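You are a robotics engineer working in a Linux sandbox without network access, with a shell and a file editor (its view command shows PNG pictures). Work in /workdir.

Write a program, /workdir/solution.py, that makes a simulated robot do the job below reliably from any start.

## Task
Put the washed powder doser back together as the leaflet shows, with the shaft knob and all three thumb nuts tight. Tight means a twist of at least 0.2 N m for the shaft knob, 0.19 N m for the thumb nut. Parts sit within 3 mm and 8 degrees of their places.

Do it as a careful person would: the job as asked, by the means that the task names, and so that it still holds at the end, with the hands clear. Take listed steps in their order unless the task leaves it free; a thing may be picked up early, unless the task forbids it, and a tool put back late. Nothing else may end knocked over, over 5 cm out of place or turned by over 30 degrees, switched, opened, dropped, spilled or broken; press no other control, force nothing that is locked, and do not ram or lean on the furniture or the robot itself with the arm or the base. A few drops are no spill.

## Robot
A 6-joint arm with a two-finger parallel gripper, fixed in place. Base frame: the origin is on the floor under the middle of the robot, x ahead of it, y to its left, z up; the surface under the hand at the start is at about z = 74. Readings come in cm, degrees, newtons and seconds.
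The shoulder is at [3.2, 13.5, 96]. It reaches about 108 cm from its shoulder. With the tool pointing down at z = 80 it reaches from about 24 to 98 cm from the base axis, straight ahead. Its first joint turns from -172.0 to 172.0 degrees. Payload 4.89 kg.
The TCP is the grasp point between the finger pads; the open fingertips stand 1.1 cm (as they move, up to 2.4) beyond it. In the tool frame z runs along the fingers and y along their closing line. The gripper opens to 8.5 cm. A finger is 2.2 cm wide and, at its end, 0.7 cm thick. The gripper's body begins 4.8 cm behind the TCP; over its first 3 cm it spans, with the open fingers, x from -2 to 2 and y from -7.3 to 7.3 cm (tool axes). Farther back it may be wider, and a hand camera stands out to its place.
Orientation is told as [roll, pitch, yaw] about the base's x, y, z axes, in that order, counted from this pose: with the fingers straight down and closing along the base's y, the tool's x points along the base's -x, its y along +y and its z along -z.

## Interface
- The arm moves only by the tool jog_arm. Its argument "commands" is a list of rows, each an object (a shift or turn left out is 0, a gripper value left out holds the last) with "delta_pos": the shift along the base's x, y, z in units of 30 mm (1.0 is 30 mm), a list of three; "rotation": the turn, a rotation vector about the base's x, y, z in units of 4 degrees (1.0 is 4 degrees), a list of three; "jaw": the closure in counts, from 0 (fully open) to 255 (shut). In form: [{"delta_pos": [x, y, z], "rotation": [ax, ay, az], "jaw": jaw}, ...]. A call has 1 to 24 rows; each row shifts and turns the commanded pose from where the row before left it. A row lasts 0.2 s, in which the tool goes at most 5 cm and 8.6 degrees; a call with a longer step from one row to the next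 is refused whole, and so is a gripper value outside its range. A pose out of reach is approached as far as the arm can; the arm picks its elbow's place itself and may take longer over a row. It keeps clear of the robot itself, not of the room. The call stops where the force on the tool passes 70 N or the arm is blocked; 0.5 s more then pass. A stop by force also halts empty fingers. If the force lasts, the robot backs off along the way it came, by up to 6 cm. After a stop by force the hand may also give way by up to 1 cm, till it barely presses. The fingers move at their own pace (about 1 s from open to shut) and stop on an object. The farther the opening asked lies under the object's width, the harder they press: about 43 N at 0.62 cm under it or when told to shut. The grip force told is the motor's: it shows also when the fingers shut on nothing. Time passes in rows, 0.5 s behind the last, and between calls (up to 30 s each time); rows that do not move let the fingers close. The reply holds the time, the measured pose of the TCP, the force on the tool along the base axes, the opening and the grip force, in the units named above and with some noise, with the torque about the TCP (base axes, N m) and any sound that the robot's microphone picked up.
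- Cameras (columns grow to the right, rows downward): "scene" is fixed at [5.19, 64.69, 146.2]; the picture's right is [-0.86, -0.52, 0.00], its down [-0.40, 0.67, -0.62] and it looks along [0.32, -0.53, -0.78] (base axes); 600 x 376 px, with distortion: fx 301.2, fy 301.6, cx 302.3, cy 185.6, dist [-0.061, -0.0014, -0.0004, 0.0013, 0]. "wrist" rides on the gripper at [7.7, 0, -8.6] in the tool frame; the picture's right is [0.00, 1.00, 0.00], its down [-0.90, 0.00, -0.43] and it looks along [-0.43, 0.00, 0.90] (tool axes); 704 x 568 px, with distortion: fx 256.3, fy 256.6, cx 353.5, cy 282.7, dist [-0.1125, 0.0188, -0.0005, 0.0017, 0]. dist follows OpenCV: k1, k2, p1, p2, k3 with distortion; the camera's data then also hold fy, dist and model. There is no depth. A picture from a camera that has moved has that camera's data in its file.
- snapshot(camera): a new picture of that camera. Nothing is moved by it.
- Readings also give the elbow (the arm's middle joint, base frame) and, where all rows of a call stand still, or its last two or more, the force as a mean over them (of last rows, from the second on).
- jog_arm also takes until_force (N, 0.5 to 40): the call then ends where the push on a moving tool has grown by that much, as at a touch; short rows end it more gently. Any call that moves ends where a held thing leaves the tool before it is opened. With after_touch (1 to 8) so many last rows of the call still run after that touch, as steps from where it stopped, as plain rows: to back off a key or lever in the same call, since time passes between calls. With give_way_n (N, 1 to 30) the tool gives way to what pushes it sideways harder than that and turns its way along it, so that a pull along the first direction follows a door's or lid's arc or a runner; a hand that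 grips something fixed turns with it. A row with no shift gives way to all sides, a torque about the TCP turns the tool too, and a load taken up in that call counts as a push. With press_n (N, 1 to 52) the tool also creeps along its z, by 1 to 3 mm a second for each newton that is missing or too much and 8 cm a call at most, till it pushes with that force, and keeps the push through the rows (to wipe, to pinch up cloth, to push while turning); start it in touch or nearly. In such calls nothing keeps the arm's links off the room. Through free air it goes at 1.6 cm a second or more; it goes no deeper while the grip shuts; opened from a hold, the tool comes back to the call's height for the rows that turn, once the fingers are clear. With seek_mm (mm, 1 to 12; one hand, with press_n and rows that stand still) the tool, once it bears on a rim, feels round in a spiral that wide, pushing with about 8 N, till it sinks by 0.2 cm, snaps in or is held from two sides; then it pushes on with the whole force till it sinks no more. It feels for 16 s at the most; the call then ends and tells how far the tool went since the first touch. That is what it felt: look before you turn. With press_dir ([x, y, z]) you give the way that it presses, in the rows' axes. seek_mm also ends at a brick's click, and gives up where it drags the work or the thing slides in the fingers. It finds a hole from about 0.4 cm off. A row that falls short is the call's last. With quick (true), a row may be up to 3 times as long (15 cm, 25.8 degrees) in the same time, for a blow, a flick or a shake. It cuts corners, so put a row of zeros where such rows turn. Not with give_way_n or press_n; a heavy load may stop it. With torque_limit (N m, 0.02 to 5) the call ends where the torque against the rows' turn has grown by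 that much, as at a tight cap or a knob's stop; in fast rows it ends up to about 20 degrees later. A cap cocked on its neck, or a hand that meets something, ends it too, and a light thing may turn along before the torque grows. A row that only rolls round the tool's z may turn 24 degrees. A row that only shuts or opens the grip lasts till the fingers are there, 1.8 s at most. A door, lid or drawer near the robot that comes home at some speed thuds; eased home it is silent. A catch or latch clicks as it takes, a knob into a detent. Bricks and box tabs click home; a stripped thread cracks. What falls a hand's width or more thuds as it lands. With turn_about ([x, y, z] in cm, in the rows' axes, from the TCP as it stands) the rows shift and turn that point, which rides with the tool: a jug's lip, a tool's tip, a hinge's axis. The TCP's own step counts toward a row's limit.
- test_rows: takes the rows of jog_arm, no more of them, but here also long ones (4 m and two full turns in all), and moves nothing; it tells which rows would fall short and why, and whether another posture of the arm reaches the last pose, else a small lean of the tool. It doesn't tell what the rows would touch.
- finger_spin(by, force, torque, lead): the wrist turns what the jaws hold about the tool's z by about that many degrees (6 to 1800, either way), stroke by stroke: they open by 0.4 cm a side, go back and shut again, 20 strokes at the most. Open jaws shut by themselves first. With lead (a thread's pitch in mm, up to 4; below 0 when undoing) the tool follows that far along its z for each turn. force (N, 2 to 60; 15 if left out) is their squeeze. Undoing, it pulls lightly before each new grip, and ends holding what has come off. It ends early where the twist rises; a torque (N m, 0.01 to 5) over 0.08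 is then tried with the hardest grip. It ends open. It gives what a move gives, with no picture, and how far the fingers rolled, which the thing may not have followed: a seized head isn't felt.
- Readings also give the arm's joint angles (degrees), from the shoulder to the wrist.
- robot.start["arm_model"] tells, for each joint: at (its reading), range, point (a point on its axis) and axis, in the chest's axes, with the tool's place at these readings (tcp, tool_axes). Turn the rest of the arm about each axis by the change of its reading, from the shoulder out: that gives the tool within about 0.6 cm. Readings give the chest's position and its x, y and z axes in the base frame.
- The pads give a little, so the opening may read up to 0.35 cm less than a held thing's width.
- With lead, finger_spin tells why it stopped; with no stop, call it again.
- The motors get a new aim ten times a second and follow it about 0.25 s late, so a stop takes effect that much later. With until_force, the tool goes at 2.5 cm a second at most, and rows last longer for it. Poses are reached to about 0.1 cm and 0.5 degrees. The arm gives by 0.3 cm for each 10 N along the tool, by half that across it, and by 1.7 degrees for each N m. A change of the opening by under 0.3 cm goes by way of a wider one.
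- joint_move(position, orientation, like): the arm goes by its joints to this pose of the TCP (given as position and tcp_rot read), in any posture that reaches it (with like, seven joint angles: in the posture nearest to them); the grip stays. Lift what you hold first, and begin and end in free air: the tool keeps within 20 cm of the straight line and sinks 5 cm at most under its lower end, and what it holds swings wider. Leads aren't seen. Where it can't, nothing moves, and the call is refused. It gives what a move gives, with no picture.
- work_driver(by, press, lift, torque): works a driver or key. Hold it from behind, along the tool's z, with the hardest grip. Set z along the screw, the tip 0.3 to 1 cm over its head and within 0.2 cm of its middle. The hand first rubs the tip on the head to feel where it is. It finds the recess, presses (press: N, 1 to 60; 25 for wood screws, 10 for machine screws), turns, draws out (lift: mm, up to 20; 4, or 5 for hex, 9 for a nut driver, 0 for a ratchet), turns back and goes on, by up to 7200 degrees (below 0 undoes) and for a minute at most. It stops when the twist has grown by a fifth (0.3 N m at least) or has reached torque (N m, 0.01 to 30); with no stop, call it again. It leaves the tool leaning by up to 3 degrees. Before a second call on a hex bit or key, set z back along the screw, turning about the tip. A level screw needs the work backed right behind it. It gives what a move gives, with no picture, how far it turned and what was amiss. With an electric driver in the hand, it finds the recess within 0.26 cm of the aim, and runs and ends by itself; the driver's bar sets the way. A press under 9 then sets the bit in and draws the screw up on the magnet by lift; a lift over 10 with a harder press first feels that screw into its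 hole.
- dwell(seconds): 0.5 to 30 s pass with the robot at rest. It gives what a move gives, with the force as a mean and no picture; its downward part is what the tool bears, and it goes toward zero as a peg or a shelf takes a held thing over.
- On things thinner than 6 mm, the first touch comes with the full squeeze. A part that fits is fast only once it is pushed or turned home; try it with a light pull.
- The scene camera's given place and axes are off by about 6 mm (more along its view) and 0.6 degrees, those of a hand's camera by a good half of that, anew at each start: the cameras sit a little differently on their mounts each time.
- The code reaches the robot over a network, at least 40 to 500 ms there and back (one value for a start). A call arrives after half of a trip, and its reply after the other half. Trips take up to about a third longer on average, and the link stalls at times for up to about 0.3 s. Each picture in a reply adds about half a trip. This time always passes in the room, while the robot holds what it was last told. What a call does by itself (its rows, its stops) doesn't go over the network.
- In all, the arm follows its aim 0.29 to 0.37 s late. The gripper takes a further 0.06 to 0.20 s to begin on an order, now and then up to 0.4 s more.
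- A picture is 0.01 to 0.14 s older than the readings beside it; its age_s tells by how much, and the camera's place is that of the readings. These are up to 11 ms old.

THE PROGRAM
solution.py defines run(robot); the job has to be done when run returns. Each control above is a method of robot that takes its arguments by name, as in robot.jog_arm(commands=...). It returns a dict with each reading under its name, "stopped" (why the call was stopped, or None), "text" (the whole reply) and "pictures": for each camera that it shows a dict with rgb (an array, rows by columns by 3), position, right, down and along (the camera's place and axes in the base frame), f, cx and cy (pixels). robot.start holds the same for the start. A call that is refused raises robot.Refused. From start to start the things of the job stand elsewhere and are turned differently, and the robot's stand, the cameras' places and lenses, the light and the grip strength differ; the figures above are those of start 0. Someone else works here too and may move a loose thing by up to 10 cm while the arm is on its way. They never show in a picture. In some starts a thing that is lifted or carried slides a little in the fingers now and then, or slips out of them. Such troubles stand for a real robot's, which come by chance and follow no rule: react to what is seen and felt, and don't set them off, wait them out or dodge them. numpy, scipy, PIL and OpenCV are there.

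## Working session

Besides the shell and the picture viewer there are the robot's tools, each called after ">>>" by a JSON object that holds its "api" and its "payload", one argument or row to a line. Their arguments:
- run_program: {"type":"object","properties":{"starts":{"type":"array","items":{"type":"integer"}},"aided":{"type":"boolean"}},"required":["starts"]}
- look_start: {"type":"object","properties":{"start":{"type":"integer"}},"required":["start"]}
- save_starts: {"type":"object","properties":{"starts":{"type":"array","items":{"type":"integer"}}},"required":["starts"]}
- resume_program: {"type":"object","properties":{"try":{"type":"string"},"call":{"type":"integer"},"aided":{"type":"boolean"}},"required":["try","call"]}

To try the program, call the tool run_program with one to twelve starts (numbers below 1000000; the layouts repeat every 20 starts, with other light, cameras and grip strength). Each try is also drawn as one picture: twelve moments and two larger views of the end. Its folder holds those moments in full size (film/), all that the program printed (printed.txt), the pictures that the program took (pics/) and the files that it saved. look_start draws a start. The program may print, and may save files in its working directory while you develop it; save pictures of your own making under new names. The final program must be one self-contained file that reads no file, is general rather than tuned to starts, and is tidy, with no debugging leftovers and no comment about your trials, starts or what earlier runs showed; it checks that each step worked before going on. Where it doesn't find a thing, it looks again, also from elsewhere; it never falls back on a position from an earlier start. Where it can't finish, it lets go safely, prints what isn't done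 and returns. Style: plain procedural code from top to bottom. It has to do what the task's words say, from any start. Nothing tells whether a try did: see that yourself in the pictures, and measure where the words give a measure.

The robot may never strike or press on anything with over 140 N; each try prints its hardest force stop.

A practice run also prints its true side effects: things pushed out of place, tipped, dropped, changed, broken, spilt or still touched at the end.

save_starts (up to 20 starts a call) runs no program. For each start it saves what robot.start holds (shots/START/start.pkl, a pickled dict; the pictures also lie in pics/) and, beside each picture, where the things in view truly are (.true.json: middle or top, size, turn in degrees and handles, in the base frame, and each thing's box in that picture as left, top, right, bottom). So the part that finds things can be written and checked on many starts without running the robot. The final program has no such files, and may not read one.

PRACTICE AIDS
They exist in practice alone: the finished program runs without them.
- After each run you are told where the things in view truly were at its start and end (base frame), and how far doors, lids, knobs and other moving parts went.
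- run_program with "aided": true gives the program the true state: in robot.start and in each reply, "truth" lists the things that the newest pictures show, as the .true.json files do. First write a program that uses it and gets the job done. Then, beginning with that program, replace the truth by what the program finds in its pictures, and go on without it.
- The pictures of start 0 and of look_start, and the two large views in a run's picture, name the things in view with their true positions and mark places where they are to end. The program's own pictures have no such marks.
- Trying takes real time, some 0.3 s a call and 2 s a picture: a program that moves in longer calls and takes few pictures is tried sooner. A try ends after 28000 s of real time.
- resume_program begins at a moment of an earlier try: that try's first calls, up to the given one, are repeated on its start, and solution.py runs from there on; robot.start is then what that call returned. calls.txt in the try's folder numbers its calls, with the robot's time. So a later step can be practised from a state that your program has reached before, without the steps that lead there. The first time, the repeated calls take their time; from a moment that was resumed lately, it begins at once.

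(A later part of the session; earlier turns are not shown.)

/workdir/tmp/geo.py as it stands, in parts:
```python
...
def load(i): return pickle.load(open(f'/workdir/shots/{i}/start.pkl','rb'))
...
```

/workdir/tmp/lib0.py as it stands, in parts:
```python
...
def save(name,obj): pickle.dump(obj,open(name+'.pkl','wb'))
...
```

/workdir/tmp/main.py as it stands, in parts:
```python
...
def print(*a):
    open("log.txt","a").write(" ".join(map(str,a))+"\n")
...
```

```bash
cd /workdir && cat src/j_search.py src/z_run.py
```

```text
# ---------------------------------------------------------------- looking for what has moved or fallen

# For each part: a colour that it has however it lies, and the radius of the patch that it makes.
PATCHES = {"white disc": ("plain", 6), "blue disc": ("blue", 6), "ring": ("red", 1), "sleeve": ("plain", 1.6),
           "knob": ("plain", 1.3), "wiper": ("green", 1), "nut": ("yellow", 1), "bridge": ("plain", 2),
           "hopper": ("plain", 4), "screen": ("plain", 3.6), "lid": ("yellow", 4)}


def tour():
    """Pictures of the whole table; every tour takes them from other places."""
    stations = [(-20, -45), (2, -45), (2, -15), (-20, -15), (-20, 15), (-20, 42), (0, 42), (0, 15)]
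    if S.tours % 2:
        stations = [(-14, -56), (22, -45), (20, -15), (-10, -28), (-26, 0), (-10, 28), (20, 18), (22, 45), (-14, 54)]
    yaw = heading(S.base[1][:, 0]) + (0, 0, 70, -70)[S.tours % 4]
    S.tours += 1
    return [shoot(place(S.base, (u, v, 32 + 6 * (u > 10))), yaw) for u, v in stations]


def forget_moved(views):
    """Strikes the loose parts off that these views should show and don't."""
    for part in list(S.loose):
        near = [view for view in showing(views, middle_of(part), 4) if apart(view.origin, part.pose[0]) < 32]
        fits = [fit([view], form_of(part), part.pose, (0.1,) * 3 + (1,) * 3, (2, 1.5))
                for view in showing(unhidden(near, middle_of(part), part), middle_of(part), 3)]
        if fits and max(support for _, _, support, _ in fits) < 0.3:
            log("gone", part.kind, part.pose[0].round(1))  #DBG
            S.loose = without(S.loose, part)


def blinded(views, kind):
    """The views without the known things that have this part's colour, and without the room around the table."""
    colour = PATCHES[kind][0]
    alike = [place(part.pose, BODIES[part.kind]) for part in S.loose + S.fitted if PATCHES[part.kind][0] == colour]
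    if colour == "plain":
        alike += [place(S.base, BODIES["doser"]), S.holders]
        views = [restricted(view, TABLE, on_table) for view in views]
    return [masked(view, np.vstack([S.leaflet, *alike]), 0.6) for view in views]


def strange_patches(kind, views, middle, half):
    """Places where something has this part's colour and isn't one of the known things, the likeliest first."""
    (colour, radius), views, grid = PATCHES[kind], blinded(views, kind), plan_grid(middle, half, 0.4)
    far = np.linalg.norm(plan_grid((0, 0), 0.4 * round(radius * 3.5 + 7), 0.4), axis=-1)
    levels, scores = TABLE + min(radius, HEIGHTS[kind] / 2) + np.array([0, 1.5, 3, 4.5, 6.5]), []
    for z in levels:
        values, seen = fused(views, grid, z, colour)
        inside, share = mean_under(values, seen, far < radius)
        around = spread(values, far > 1.4 * radius + 1) / (far > 1.4 * radius + 1).sum()
        scores.append((inside - around) * ramp(share, 0.2, 0.9) - 0.02 * (z - levels[0]))
    score = np.max(scores, 0) * (on_table(grid) > -1)
    return [np.r_[grid[cell], levels[np.argmax(scores, 0)[cell]]]
            for _, cell in peaks_of(score, grid, 0.3, max(3, 1.5 * radius), 6)]


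def guessed_lies(kind, views, point):
    """Middles and turns to try: every lie at this point, and those near it that cover the part's colour best."""
    (colour, radius), body = PATCHES[kind], BODIES[kind][::len(BODIES[kind]) // 70] - MIDDLES[kind]
    maps = [np.where(view.free > 0, colour_map(view, colour), np.uint8(110)) for view in blinded(views, kind)]
    spots, guesses = plan_grid(point, 0.6 * radius + 0.6, 0.1 * radius + 0.1).reshape(-1, 2), []
    for lie in LIES[kind]:
        options = []
        for yaw in range(0, 360, 24) if lie[1] % 180 or kind in ("wiper", "bridge") else (0, 20, 40):
            R = about_z(yaw) @ turn(lie)
            lowest = place(resting(kind, R, point), MIDDLES[kind])[2]
            middles = np.c_[spots, np.full(len(spots), lowest if point[2] < lowest + 1 else point[2])]
            cover = sum(sample(values, project(view, middles[:, None] + body @ R.T)).mean(1)
                        for view, values in zip(views, maps))
            options.append((cover.max(), (middles[cover.argmax()], R)))
            guesses.append((middles.mean(0), R))
        guesses += [guess for _, guess in sorted(options, key=lambda option: -option[0])[:4]]
    return guesses


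def rate_lie(kind, views, known, middle, R):
    """Fits a part that has its middle here and is turned like this: how likely it is there, and its pose.

    A part rests on something, and it isn't inside the table or inside one of the known things.
    """
    pose, _, support, count = fit(views, WHOLES[kind], (middle - R @ MIDDLES[kind], R), (1, 1, 1, 20, 20, 20),
                                  (9, 6, 3.5, 2, 1.5))
    body = place(pose, BODIES[kind])
    gap, beside = body[:, 2].min() - TABLE, known.query(body, distance_upper_bound=2)[0]
    crowded = min(FEET[kind], HEIGHTS[kind] / 2) - known.query(place(pose, MIDDLES[kind]))[0]
    afloat = 0.3 * np.clip(gap - 0.15, 0, 0.3) + 0.2 * (min(gap, beside.min()) > 1)
    sunk = 0.5 * max(0, -gap - 0.15) + max(0, np.mean(beside < 0.3) - 0.15) + 0.3 * ramp(crowded, 0.4, 0.9)
    return support * min(1, count / 50) - afloat - sunk, pose


def recognise(kind, views, middle, R):
    """How a part lies that is seen about here: the support that the pictures give it, and its pose."""
    guesses, views = [(middle, R)] + guessed_lies(kind, views, middle), unhidden(views, middle)
    known = cKDTree(obstacles())
    options = [rate_lie(kind, views, known, *guess) for guess in guesses]
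    rolls = [(0, 0, 0), (180, 0, 0)] + [(0, 0, 20), (0, 0, 40)] * (SIDES.get(kind) == 6)
    rolls += [(90, 0, 0), (-90, 0, 0), (0, 0, 180), (0, 180, 0)] * (kind == "wiper")
    for (_, pose), roll in product(sorted(options, key=lambda option: -option[0])[:3], rolls):
        options.append(rate_lie(kind, views, known, place(pose, MIDDLES[kind]), pose[1] @ turn(roll)))
    support, pose = best_of(options)
    log("recognise", kind, middle.round(1), "->", place(pose, MIDDLES[kind]).round(1), "tilt", round(tilt_of(pose[1])), round(support, 2))  #DBG
    return support, normalised(kind, pose)


def inspect(kind, pose):
    """Looks closely at what seems to be a part of this kind, and notes it as loose if it is one.

    It takes better signs where a part seemed to be before and couldn't be gripped.
    """
    middle = place(pose, MIDDLES[kind])
    views = views_around(middle, 16 + 2 * PATCHES[kind][1])
    support, pose = recognise(kind, views, middle, pose[1])
    if support < 0.7 and apart(place(pose, MIDDLES[kind]), middle) > 1:
        support, pose = recognise(kind, views, place(pose, MIDDLES[kind]), pose[1])
    part = SimpleNamespace(kind=kind, pose=pose, slack=FREE)
    if tilt_of(pose[1]) < 8 and abs(pose[0][2] - TABLE) < 0.3 and kind != "wiper":
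        part.pose, part.slack = level_pose(*pose[0][:2], TABLE, heading(pose[1][:, 0])), table_slack(kind)
    found = support > 0.55 + 0.12 * sum(apart(middle_of(part), point) < 2 for point in S.phantoms)
    if found:
        S.loose.append(part)
    return found


def hunt(kind, views, middle, half):
    """Follows up all that these views show of a part that is missed, the surest signs first."""
    upright = [(place(pose, MIDDLES[kind]), pose[1]) for _, pose in spot(kind, views, middle, half)
               if not any(overlap(kind, pose, part) for part in S.loose + S.fitted)]
    doubts = []
    for point, R in upright[:4] + [(point, np.eye(3)) for point in strange_patches(kind, views, middle, half)]:
        if missed(kind):
            support, pose = recognise(kind, showing(views, point, 3), point, R)
            if support > 0.7:
                inspect(kind, pose)
            elif support > 0.25:
                doubts.append((support, pose))
    for _, pose in sorted(doubts, key=lambda doubt: -doubt[0])[:3]:
        if missed(kind):
            inspect(kind, pose)


def lies_on_things(kind, middle):
    """Middles and turns with which a part may have come to rest on the known things around this point."""
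    def cells(points):
        return tuple(np.clip(np.rint(2 * (points[:, :2] - middle[:2])).astype(int) + 60, 0, 120).T)

    points, levels = obstacles(), np.full((121, 121), TABLE)
    np.maximum.at(levels, cells(points), points[:, 2])
    spots = plan_grid(middle, 13.5, max(1.5, 0.5 * PATCHES[kind][1])).reshape(-1, 2)
    covered = cKDTree(points[points[:, 2] < TABLE + 6, :2]).query(spots)[0] < 0.6
    for lie in LIES[kind] + [(0, 45, 0)] * (kind == "sleeve"):
        for yaw in range(0, 360, 36) if lie[1] % 180 or kind in ("wiper", "bridge") else (0,):
            R = about_z(yaw) @ turn(lie)
            body = (BODIES[kind] - MIDDLES[kind]) @ R.T
            for spot in spots[covered]:
                yield np.r_[spot, np.percentile(levels[cells(spot + body[:, :2])] - body[:, 2], 90)], R


def comb(kind, middle):
    """Looks for a part by its outline alone, on the things around this point where its colour doesn't stand out."""
    guesses, known = list(lies_on_things(kind, middle)), cKDTree(obstacles())
    views = views_around(middle + 4 * UP, 24) if guesses else []
    rough = [fit(views, WHOLES[kind], (at - R @ MIDDLES[kind], R), (1, 1, 1, 20, 20, 20), (9, 4)) for at, R in guesses]
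    options = [rate_lie(kind, views, known, place(pose, MIDDLES[kind]), pose[1])
               for pose, _, _, _ in sorted(rough, key=lambda result: -result[2] * min(result[3], 100))[:300]]
    for _ in range(3):
        support, pose = best_of(options)
        log("comb", kind, round(support, 2), pose and place(pose, MIDDLES[kind]).round(1), pose and round(tilt_of(pose[1])))  #DBG
        if support < 0.4 or inspect(kind, pose):
            break
        options = [option for option in options if apart(*(place(p, MIDDLES[kind]) for p in (option[1], pose))) > 2]


def look_again(views, middle, half):
    """Brings the list of loose parts up to date by these views."""
    forget_moved(views)
    for kind in COUNTS:
        if missed(kind):
            hunt(kind, views, middle, half)
    if not any(missed(kind) for kind in ("knob", "wiper")):
        map_holders(views)
    log("missed", {kind: missed(kind) for kind in COUNTS if missed(kind)})  #DBG


# ---------------------------------------------------------------- the job

def find_doser(start):
    """Finds the doser, first in the pictures at the start, else from other places."""
    views = [make_view(start["pictures"]["scene"]), make_view(start["pictures"]["wrist"], S.width)]
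    _, base = best_of(spot_doser(view, (55, -10), 62) for view in views)
    move((np.r_[S.p[:2], max(S.p[2], TABLE + 39)], S.R))
    places = [S.pivot + 55 * about_z(bearing)[:, 0] for bearing in (0, -45, 45, -90, 90)]
    for middle in ([base[0]] if base else []) + places:
        bearing = heading(middle - S.pivot)
        go(pulled_in(camera_at(np.r_[middle[:2], TABLE] + about_z(bearing) @ (-12, 0, 47), bearing)))
        view = look()
        score, base = spot_doser(view, middle, 45)
        log("doser", round(score, 2))  #DBG
        if score > 0.4:
            S.base = base if base[1][:, 0] @ (base[0] - S.pivot) > 0 else (base[0], base[1] @ about_z(180))
            return view
    raise Hitch("the doser wasn't found")


def survey(start):
    """Measures the doser, sets the hand camera right by it, and finds the parts and fixtures around it."""
    views = [find_doser(start)] + tour()
    for side, back, lean in ((-110, 4, 0), (-60, 13, 25), (0, 4, 0), (60, 13, 25), (110, 4, 0)):
        views.append(shoot(place(S.base, about_z(side) @ (-back, 0, 25)), heading(S.base[1][:, 0]) + side, lean))
    S.base, S.mount, support, _ = fit(views, SHAPES["doser"], S.base, (1, 1, 0, 0, 0, 3),
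                                      (16, 12, 8, 5, 3, 2, 1.5), (0.5,) * 6)
    log("base", S.base[0].round(2), heading(S.base[1][:, 0]).round(2), S.mount.round(3), round(support, 2))  #DBG
    if support < 0.4:
        raise Hitch("the doser couldn't be measured")
    S.calibrated = True
    for view in views:
        view.free = free_of_gripper(view)
    find_parts(views, S.base[0], 66)
    log("missed", {kind: missed(kind) for kind in COUNTS if missed(kind)})  #DBG
    map_table(views)
    map_holders(views)
    if any(missed(kind) for kind in COUNTS):
        look_again(tour(), S.base[0], 66)


def free_hand():
    """Sets down on the table what the hand still holds. Fingers that lost their part may have shut on the doser."""
    jog([row()] * 4)
    if holding():
        _, pose = plan_laying(S.held, S.grip)
        if pose is None:
            raise Hitch("there is no place to set it down")
        lay_down(pose)
    elif S.reply["finger_force"] > 5:
        open_to(S.width + SPARE)
    S.held = None


def regroup(kind, step):
    """After a hitch: frees the hand, and looks what has become of the things where it happened."""
    free_hand()
    S.focus = np.r_[(S.p if S.focus is None else S.focus)[:2], TABLE]
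    near_seat = len(S.fitted) == step and apart(S.focus, seat_of(kind)[0]) < 8
    if near_seat and missed(kind):
        S.fitted.append(on_seat(kind, seat_of(kind)))
        is_seated(S.fitted[-1], 0.05)
    look_again(views_around(S.focus, 32), S.focus, 40)
    if near_seat and missed(kind) and len(S.fitted) == step:
        inspect(kind, above(seat_of(kind), 0.5))
    if missed(kind):
        look_again(tour(), S.base[0], 66)
    for middle in [S.base[0]] + [S.focus] * (apart(S.focus, S.base[0]) > 10):
        if missed(kind):
            comb(kind, middle)


def prospect(part):
    """How well a loose part will be gripped where it is once the parts before it are fitted: rating and seat."""
    loose, done, later = S.loose, S.fitted, ORDER[len(ORDER) - ORDER[::-1].index(part.kind):]
    S.loose, S.fitted = [other for other in loose if other.kind in later], list(done)
    for kind in ORDER[len(done):-len(later) - 1]:
        S.fitted.append(on_seat(kind, seat_of(kind)))
    seat = seat_of(part.kind)
    rating = plan_grip(part, seat)[0]
    S.loose, S.fitted = loose, done
    return rating, seat


def make_room():
    """Sets a low part aside that the discs would hem in; tells whether there was one."""
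    for part in S.loose:
        if part.kind in ("knob", "wiper", "nut", "bridge") and apart(part.pose[0], S.base[0]) < 19:
            rating, seat = prospect(part)
            detour, grip, pose = plan_detour(part, seat) if rating < 0.3 else (-np.inf, None, None)
            log("prospect", part.kind, round(rating, 2), round(detour, 2))  #DBG
            if detour > max(rating + 0.4, 0.2):
                take(part, grip)
                lay_down(pose)
                return True
    return False


def fit_next(kind):
    """Fits the part of this kind that is easiest to take, or first brings one upright and within reach."""
    parts = sorted([part for part in S.loose if part.kind == kind], key=lambda part: apart(part.pose[0], S.base[0]))
    if not parts:
        S.phantoms = []
        raise Hitch("it wasn't found")
    seat, best = seat_of(kind), (-np.inf, None, None)
    for part in parts:
        if standing(part.pose) and best[0] < 1:
            best = best_of([best, (*plan_grip(part, seat), part)])
    rating, grip, part = best
    log("plan", kind, round(rating, 2))  #DBG
    if rating < 0.2 + 0.3 * min(S.hitches, 2):
        detour = best_of((*plan_detour(part, seat), part) for part in parts)
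        log("detour", round(detour[0], 2))  #DBG
        if detour[0] > rating + 0.2:
            _, grip, pose, part = detour
            take(part, grip)
            lay_down(pose)
            return
    if grip is None:
        S.focus, S.loose = middle_of(parts[0]), without(S.loose, parts[0])
        S.phantoms.append(S.focus)
        raise Hitch("there is no way to grip it")
    take(part, grip)
    put(seat)


def install(kind):
    """Keeps at one step of the leaflet till it is done."""
    step, troubled, S.hitches, S.tried, S.phantoms = len(S.fitted), False, 0, [], []
    for _ in range(26):
        try:
            if troubled:
                regroup(kind, step)
            troubled = False
            if len(S.fitted) == step:
                if not (kind in ("white disc", "blue disc") and S.hitches < 2 and make_room()):
                    fit_next(kind)
            elif not is_tight(S.fitted[step]):
                screw_again(S.fitted[step])
        except (Hitch, S.robot.Refused) as hitch:
            print(f"{kind}: {hitch}")
            log("HITCH", kind, hitch, S.p.round(1), S.width)  #DBG
            S.hitches, troubled = S.hitches + 1, True
        if len(S.fitted) > step and is_tight(S.fitted[step]) and not troubled or S.hitches > 8:
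            break
    if len(S.fitted) == step:
        raise Hitch(f"the {kind} couldn't be fitted")


def stand_clear():
    """Leaves the hand empty and well clear of everything."""
    try:
        free_hand()
    except (Hitch, S.robot.Refused):
        if holding():
            advance(-UP, S.p[2] - TABLE - 3, 4)
            open_to(S.width + SPARE)
    jog(rows_between(S.aim, pulled_in(above(S.aim, max(0, TABLE + 38 - S.aim[0][2]))), 4))


def run(robot):
    S.robot, S.mount, S.calibrated, S.focus, S.tours = robot, np.zeros(6), False, None, 0
    S.loose, S.fitted, S.phantoms, S.held = [], [], [], None
    S.leaflet, S.holders = np.empty((0, 3)), np.empty((0, 3))
    S.pivot = np.add(robot.start["arm_model"]["point"][0], robot.start["chest position"])
    note(robot.start)
    aim_anew()
    try:
        survey(robot.start)
        for kind in ORDER:
            checkpoint()  #DBG
            install(kind)
    except Exception as fault:
        print(f"Stopped: {fault}.")
        log("EXC", traceback.format_exc())  #DBG
    checkpoint()  #DBG
    stand_clear()
    undone = [f"the {part.kind} may not be tight" for part in S.fitted if not is_tight(part)]
    undone += [f"the {kind} isn't fitted" for kind in ORDER[len(S.fitted):]]
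    print("Not done: " + ", ".join(undone) + "." if undone else "The doser is assembled.")
```

```bash
cd /workdir && python3 - <<'E'
from PIL import Image, ImageDraw
import json
d='runs/031_start2004/'
ks=[476,482,492,496,506,520]
W=Image.new('RGB',(704*2,480*3))
for i,k in enumerate(ks):
    im=Image.open(d+f'pics/{k:03d}_wrist.png').crop((0,0,704,480)); j=json.load(open(d+f'pics/{k:03d}_wrist.json'))
    ImageDraw.Draw(im).text((5,5),f"{k} {j['position']} {j['along']}",fill=(255,0,0))
    W.paste(im,(704*(i%2),480*(i//2)))
W.save('tmp/v.png')
W=Image.new('RGB',(1200,376))
for i,n in enumerate(['07_933s','08_1152s']):
    im=Image.open(d+f'film/{n}.png'); print(im.size); W.paste(im.resize((600,376)),(600*i,0))
W.save('tmp/v2.png')
import glob
for f in sorted(glob.glob(d+'pics/*_wrist.json')):
    k=int(f.split('/')[-1][:3])
    if 395<k<580: j=json.load(open(f)); print(k,j['position'],[round(a,2) for a in j['along']])
E
```

```text
Traceback (most recent call last):
  File "<stdin>", line 7, in <module>
FileNotFoundError: [Errno 2] No such file or directory: 'runs/031_start2004/pics/476_wrist.png'
```

View /workdir/tmp/v.png

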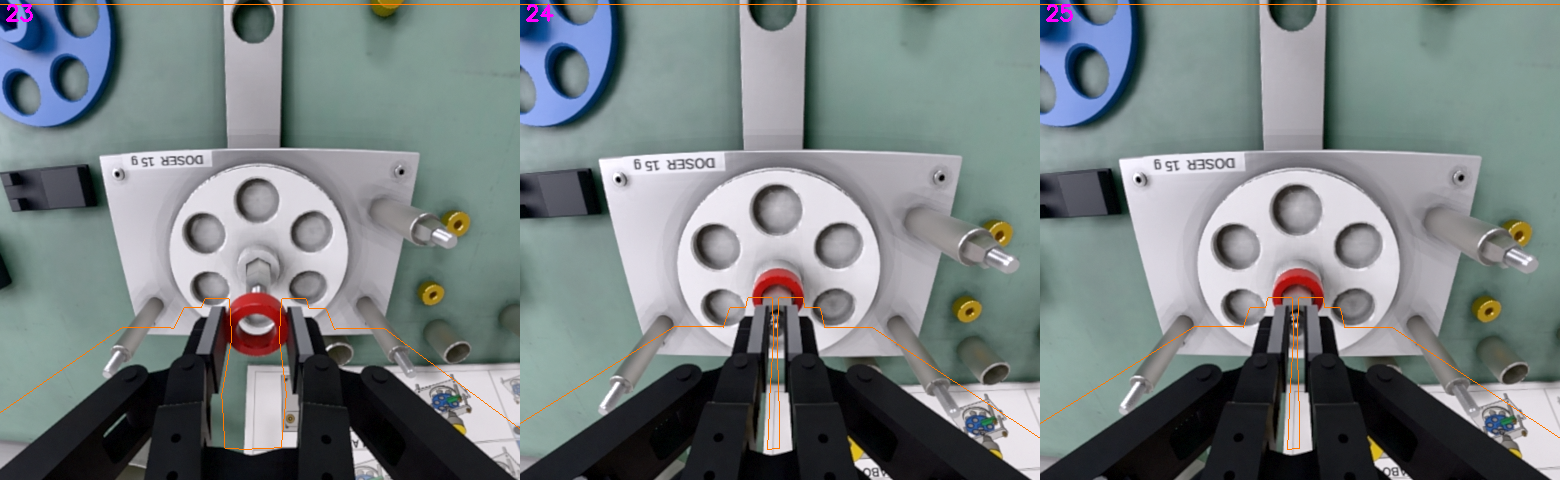

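View /workdir/tmp/v2.png

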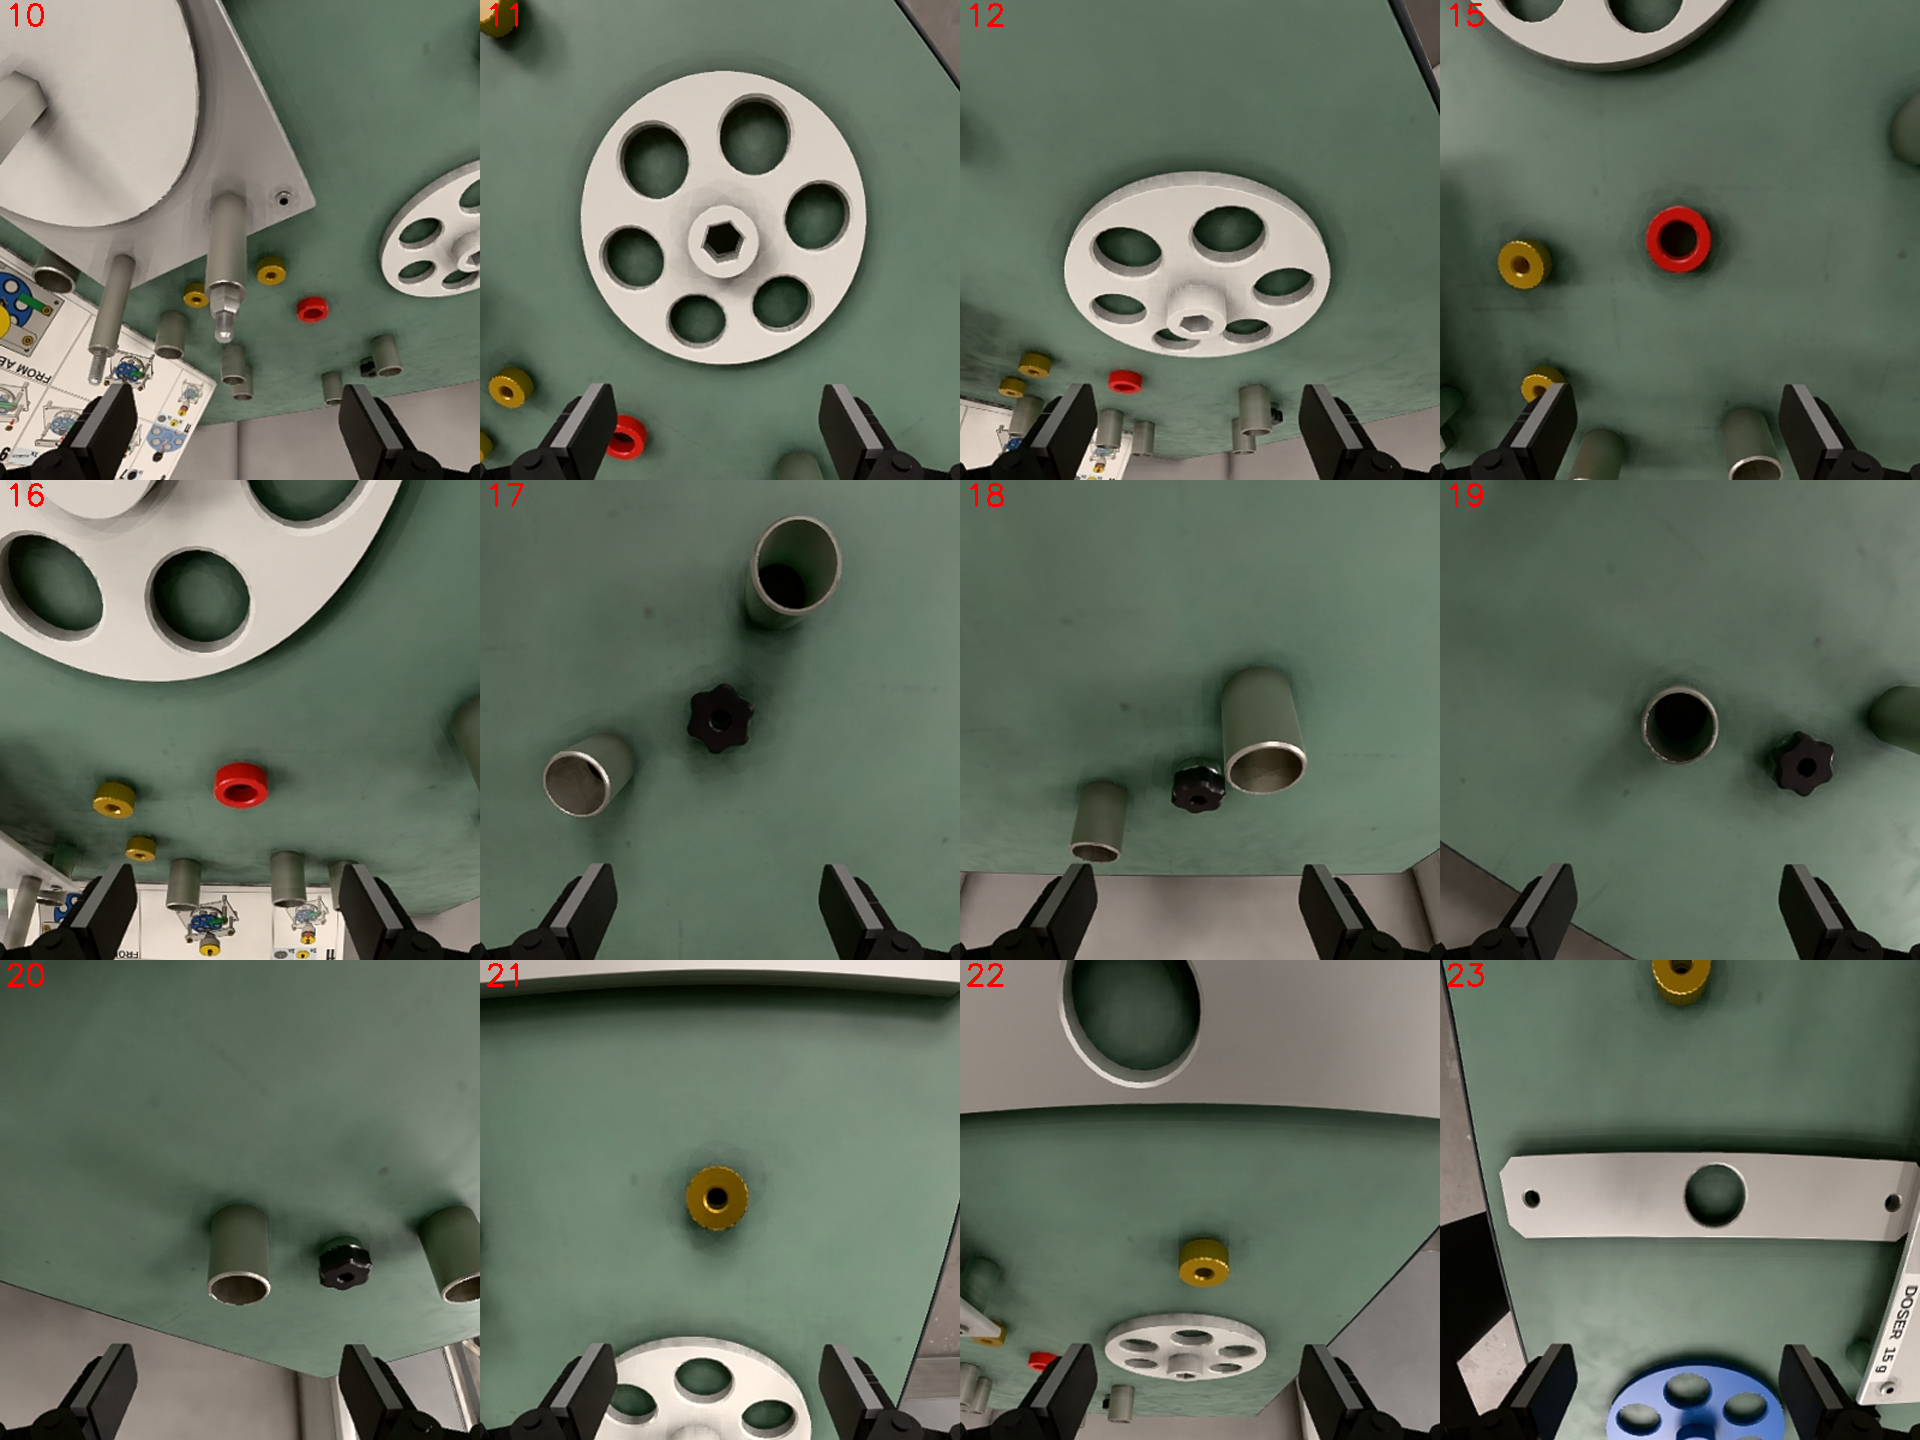

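```bash
cd /workdir && python3 - <<'E'
import json,glob
d='runs/031_start2004/'
for f in sorted(glob.glob(d+'pics/*_wrist.json')):
    k=int(f.split('/')[-1][:3])
    if 385<k<640: j=json.load(open(f)); print(k,j['position'],[round(a,2) for a in j['along']])
E
ls runs/031_start2004/pics | tail -4
```

```text
390 [43.13, 38.12, 85.83] [0.43, 0.06, -0.9]
394 [61.58, 12.71, 99.33] [-0.41, 0.12, -0.9]
437 [33.68, -12.36, 92.0] [-0.13, -0.41, -0.9]
440 [25.16, -23.68, 91.96] [0.37, 0.23, -0.9]
444 [30.33, -10.2, 96.98] [0.07, -0.44, -0.89]
446 [30.05, -10.09, 89.37] [0.07, -0.45, -0.89]
451 [29.63, -10.34, 86.04] [0.1, -0.45, -0.89]
457 [43.38, -9.96, 106.13] [-0.35, -0.25, -0.9]
459 [25.92, -14.1, 106.13] [0.35, -0.25, -0.9]
461 [27.6, -31.99, 105.97] [0.12, 0.42, -0.9]
464 [38.18, -14.75, 93.12] [-0.36, -0.24, -0.9]
467 [25.19, -14.65, 92.96] [0.34, -0.26, -0.9]
469 [28.68, -26.96, 93.12] [0.13, 0.41, -0.9]
472 [33.41, -12.2, 91.93] [-0.13, -0.41, -0.9]
475 [25.02, -23.53, 91.9] [0.36, 0.23, -0.9]
478 [28.39, -15.58, 98.88] [0.07, -0.11, -0.99]
480 [27.26, -13.33, 91.8] [0.07, -0.11, -0.99]
485 [26.7, -12.38, 87.58] [0.05, -0.11, -0.99]
494 [79.2, -11.53, 93.33] [-0.24, -0.35, -0.9]
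496 [66.83, -15.86, 93.19] [0.42, -0.11, -0.9]
498 [75.39, -26.32, 93.12] [-0.04, 0.43, -0.9]
501 [73.71, -10.79, 91.92] [0.04, -0.43, -0.9]
504 [70.13, -24.41, 91.78] [0.25, 0.35, -0.9]
506 [55.29, -6.77, 87.94] [0.8, -0.45, -0.4]
509 [59.45, -8.96, 82.1] [0.8, -0.45, -0.4]
514 [62.68, -10.8, 78.33] [0.8, -0.45, -0.4]
521 [79.21, -11.55, 96.29] [-0.24, -0.36, -0.9]
523 [66.97, -16.36, 96.29] [0.42, -0.11, -0.9]
525 [75.38, -26.5, 96.42] [-0.04, 0.43, -0.9]
528 [74.11, -11.26, 95.28] [0.04, -0.43, -0.9]
532 [70.38, -25.07, 95.18] [0.25, 0.35, -0.9]
536 [83.02, -6.87, 105.97] [-0.25, -0.35, -0.9]
538 [60.84, -14.87, 106.02] [0.42, -0.11, -0.9]
540 [76.03, -33.06, 106.05] [-0.04, 0.43, -0.9]
543 [74.25, -11.18, 95.03] [0.04, -0.43, -0.9]
546 [70.39, -24.86, 95.05] [0.25, 0.35, -0.9]
550 [83.05, -6.98, 105.95] [-0.25, -0.35, -0.9]
552 [60.92, -14.8, 106.02] [0.42, -0.11, -0.9]
555 [76.07, -33.0, 105.98] [-0.04, 0.43, -0.9]
558 [74.08, -11.09, 95.3] [0.03, -0.42, -0.9]
561 [70.22, -24.84, 95.18] [0.24, 0.35, -0.9]
565 [83.05, -6.89, 105.97] [-0.25, -0.35, -0.9]
567 [60.88, -14.87, 105.97] [0.42, -0.11, -0.9]
569 [75.99, -33.0, 106.05] [-0.04, 0.43, -0.9]
572 [74.24, -11.05, 95.03] [0.03, -0.43, -0.9]
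575 [70.34, -24.77, 95.13] [0.25, 0.35, -0.9]
582 [83.15, -6.79, 105.83] [-0.25, -0.36, -0.9]
584 [60.93, -14.9, 106.03] [0.41, -0.11, -0.9]
586 [75.95, -32.9, 106.07] [-0.04, 0.42, -0.91]
589 [74.35, -10.99, 95.22] [0.03, -0.43, -0.9]
592 [70.45, -24.77, 95.27] [0.25, 0.35, -0.9]
595 [68.17, -21.39, 103.68] [0.39, 0.18, -0.9]
597 [68.02, -21.3, 96.28] [0.4, 0.17, -0.9]
605 [83.05, -6.84, 106.02] [-0.25, -0.35, -0.9]
607 [60.88, -14.87, 105.99] [0.41, -0.11, -0.91]
609 [75.96, -33.11, 105.99] [-0.04, 0.43, -0.9]
612 [79.34, -11.93, 96.36] [-0.25, -0.35, -0.9]
614 [66.88, -16.73, 96.27] [0.42, -0.11, -0.9]
616 [75.2, -26.82, 96.3] [-0.03, 0.43, -0.9]
619 [73.93, -11.3, 94.98] [0.04, -0.43, -0.9]
622 [70.3, -24.9, 95.09] [0.25, 0.35, -0.9]
625 [70.86, -12.15, 103.63] [0.22, -0.37, -0.9]
627 [70.75, -12.2, 95.94] [0.21, -0.37, -0.9]
633 [70.83, -12.04, 91.6] [0.22, -0.38, -0.9]
987_wrist.json
987_wrist.png
992_wrist.json
992_wrist.png
```

```bash
cd /workdir && python3 - <<'E'
from PIL import Image, ImageDraw
import json
d='runs/031_start2004/'
ks=[514,523,532,538,597,627]
W=Image.new('RGB',(704*2,480*3))
for i,k in enumerate(ks):
    im=Image.open(d+f'pics/{k:03d}_wrist.png').crop((0,0,704,480)); j=json.load(open(d+f'pics/{k:03d}_wrist.json'))
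    ImageDraw.Draw(im).text((5,5),f"{k} {j['position']} {j['along']}",fill=(255,0,0))
    W.paste(im,(704*(i%2),480*(i//2)))
W.save('tmp/w1.png')
W=Image.new('RGB',(1200,376))
for i,n in enumerate(['07_933s','08_1152s']):
    im=Image.open(d+f'film/{n}.png'); print(im.size); W.paste(im.resize((600,376)),(600*i,0))
W.save('tmp/w2.png')
E
```

```text
(640, 400)
(640, 400)
```

View /workdir/tmp/w1.png

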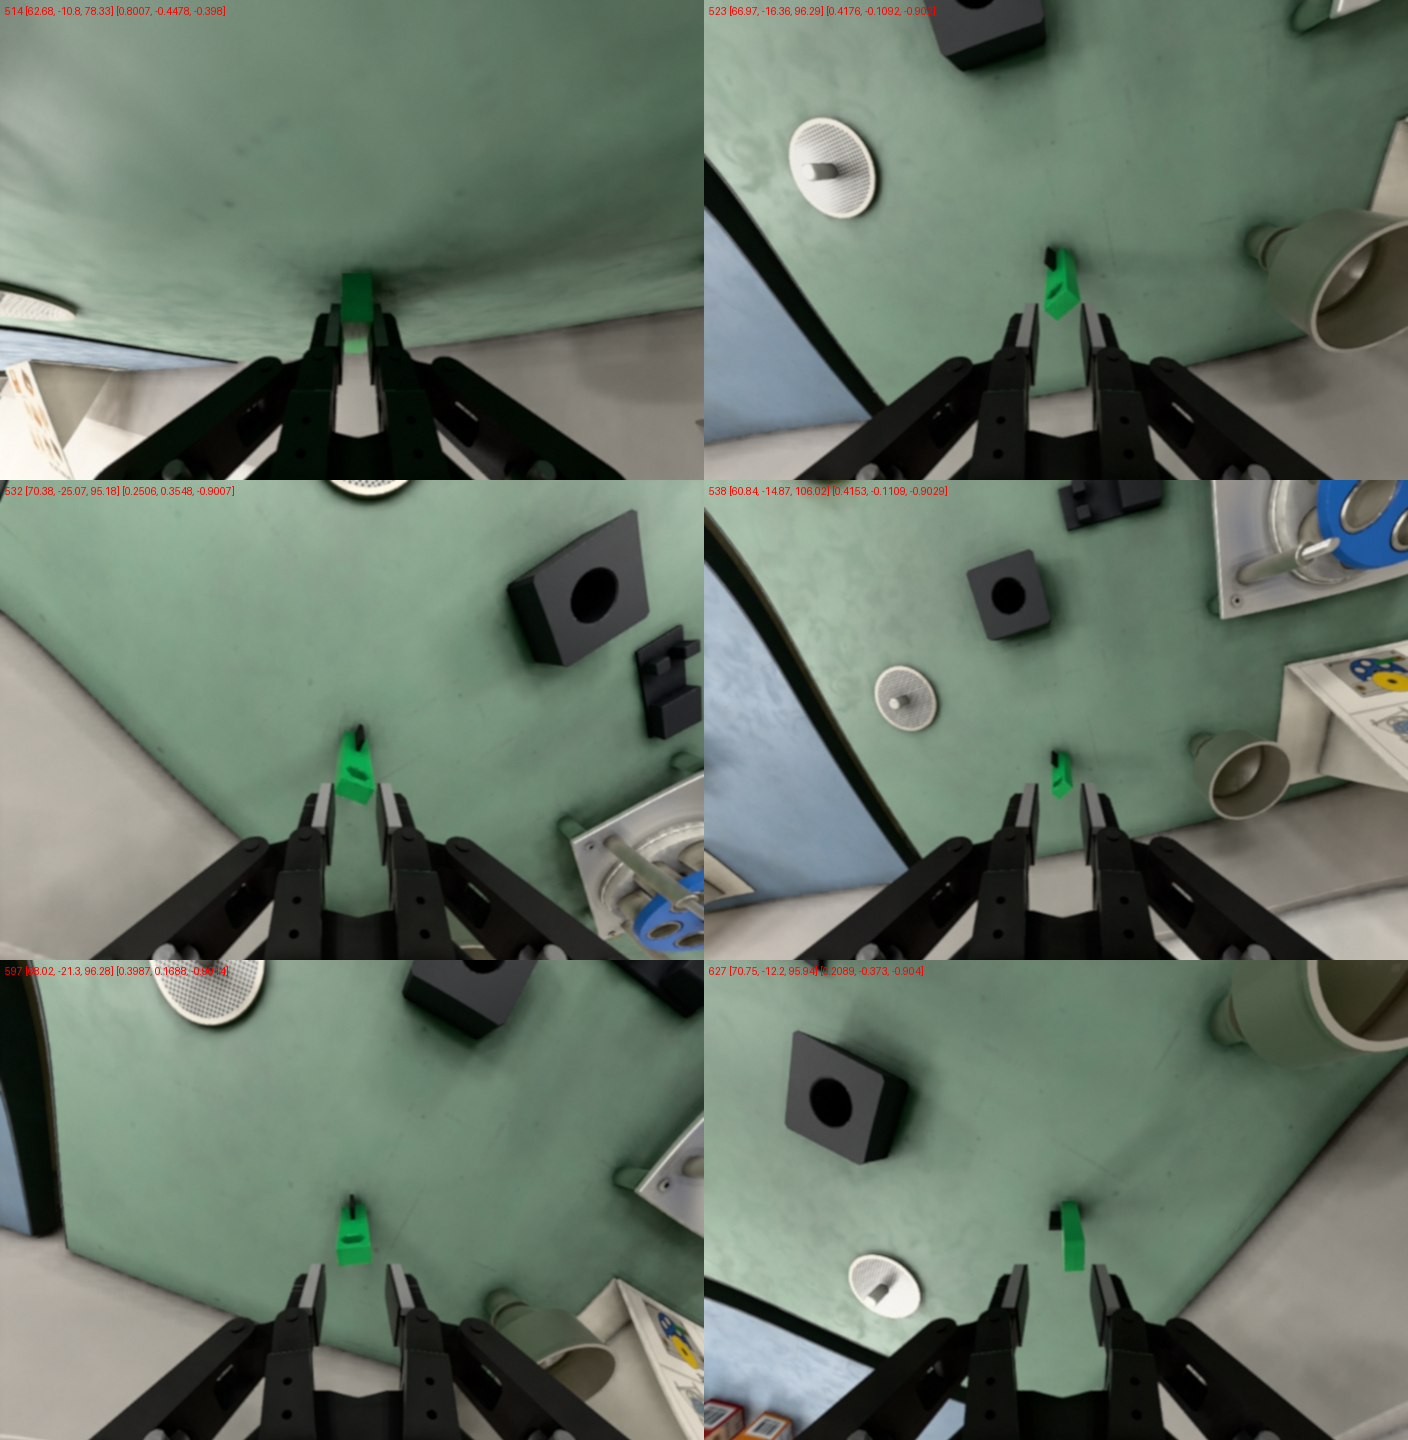

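View /workdir/tmp/w2.png

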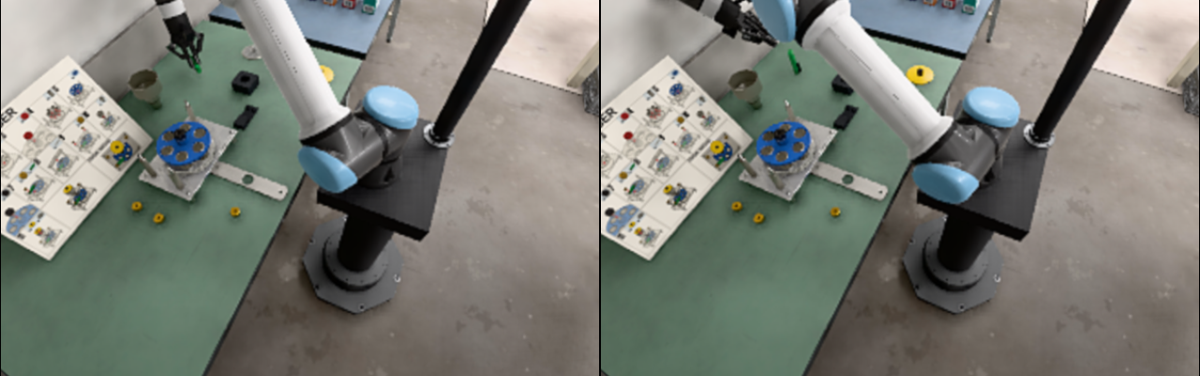

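```bash
cd /workdir && ls shots | tr '\n' ' '; cat tmp/dbg.py; cat tmp/show.py; ls runs/029_start1204 | head -20; python3 - <<'E'
from PIL import Image, ImageDraw
import glob
fs=sorted(glob.glob('runs/031_start*/pics/000_scene.png'))+sorted(glob.glob('runs/028_start*/pics/000_scene.png'))
W=Image.new('RGB',(480*4,300*5))
for i,f in enumerate(fs):
    im=Image.open(f).resize((480,300)); ImageDraw.Draw(im).text((5,5),f.split('/')[1],fill=(255,0,0)); W.paste(im,(480*(i%4),300*(i//4)))
W.save('tmp/w1.png')
E
```

```text
0 1 10 11 12 13 14 15 16 17 18 19 2 3 4 5 6 7 8 9 

# ---- development hooks
import pickle, base64, traceback, os
np.set_printoptions(suppress=True, linewidth=200)
CALLS = [0]; SHOTS = []; LAST = [""]; TRUTH = []
def log(*a):
    LAST[0] = " ".join(map(str, a))
    with open("log.txt", "a") as f: f.write(f"[{CALLS[0]} t{S.reply['time_s']:.0f} p{len(SHOTS)}] " + LAST[0].replace("\n", " | ") + "\n")
def state():
    return {k: v for k, v in vars(S).items() if k not in ("robot", "reply", "p", "R", "width", "force", "joints")}
def checkpoint():
    pickle.dump(state(), open(f"state_{CALLS[0]}.pkl", "wb")); log("CHECKPOINT", len(S.fitted))
class Spy:
    def __init__(self, robot): self.r = robot; self.start = robot.start; self.Refused = robot.Refused
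    def __getattr__(self, name):
        def call(**kw):
            reply = getattr(self.r, name)(**kw); CALLS[0] += 1
            if reply.get('truth'): TRUTH[:] = reply['truth']
            if name == "snapshot":
                for cam, pic in reply["pictures"].items():
                    SHOTS.append(dict(cam=cam, pic={**pic, "rgb": cv2.imencode(".png", pic["rgb"])[1]}, width=S.width, call=CALLS[0], truth=reply.get("truth"),
                        held=getattr(S.held, "kind", None), grip=getattr(getattr(S, "grip", None), "pose", None), loose=[(q.kind, q.pose) for q in S.loose], fitted=[(q.kind, q.pose) for q in S.fitted], mount=S.mount, p=S.p, R=S.R))
                    pickle.dump(SHOTS[-1], open(f"shot_{len(SHOTS):03d}.pkl", "wb")); SHOTS[-1] = None
            with open("trace.txt", "a") as f:
                f.write(f"{CALLS[0]} {name} {len(kw.get('commands', []))} { {k: v for k, v in kw.items() if k != 'commands'} } " + reply["text"].replace("\n", " | ") + "\n")
            return reply
        return call
MAIN = [run]
def run(robot):
    try: MAIN[0](Spy(robot))
    except Exception:
        log("EXC", traceback.format_exc()); print(traceback.format_exc()[-400:])
exec(open('/workdir/tmp/dev.py').read())
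# show.py run k1 k2 ... : crops of shots with the gripper mask's outline
run=sys.argv[1]; ims=[]
for k in sys.argv[2:]:
    if '_' in k: run=k; continue
    v=shot(run,int(k)); im=np.ascontiguousarray(draw(v,[]))
    if v.on_wrist: cv2.drawContours(im,cv2.findContours(v.free.astype(np.uint8),cv2.RETR_LIST,cv2.CHAIN_APPROX_NONE)[0],-1,(255,120,0),1); im=im[:480,92:612].copy()
    cv2.putText(im,k,(5,20),0,.7,(255,0,255),2); ims.append(im)
sheet(ims,min(len(ims),4 if len(ims)>6 else 3))
calls.txt
film
film.png
log.txt
pics
printed.txt
shot_001.pkl
shot_002.pkl
shot_003.pkl
shot_004.pkl
shot_005.pkl
shot_006.pkl
shot_007.pkl
shot_008.pkl
shot_009.pkl
shot_010.pkl
shot_011.pkl
shot_012.pkl
shot_013.pkl
shot_014.pkl
```

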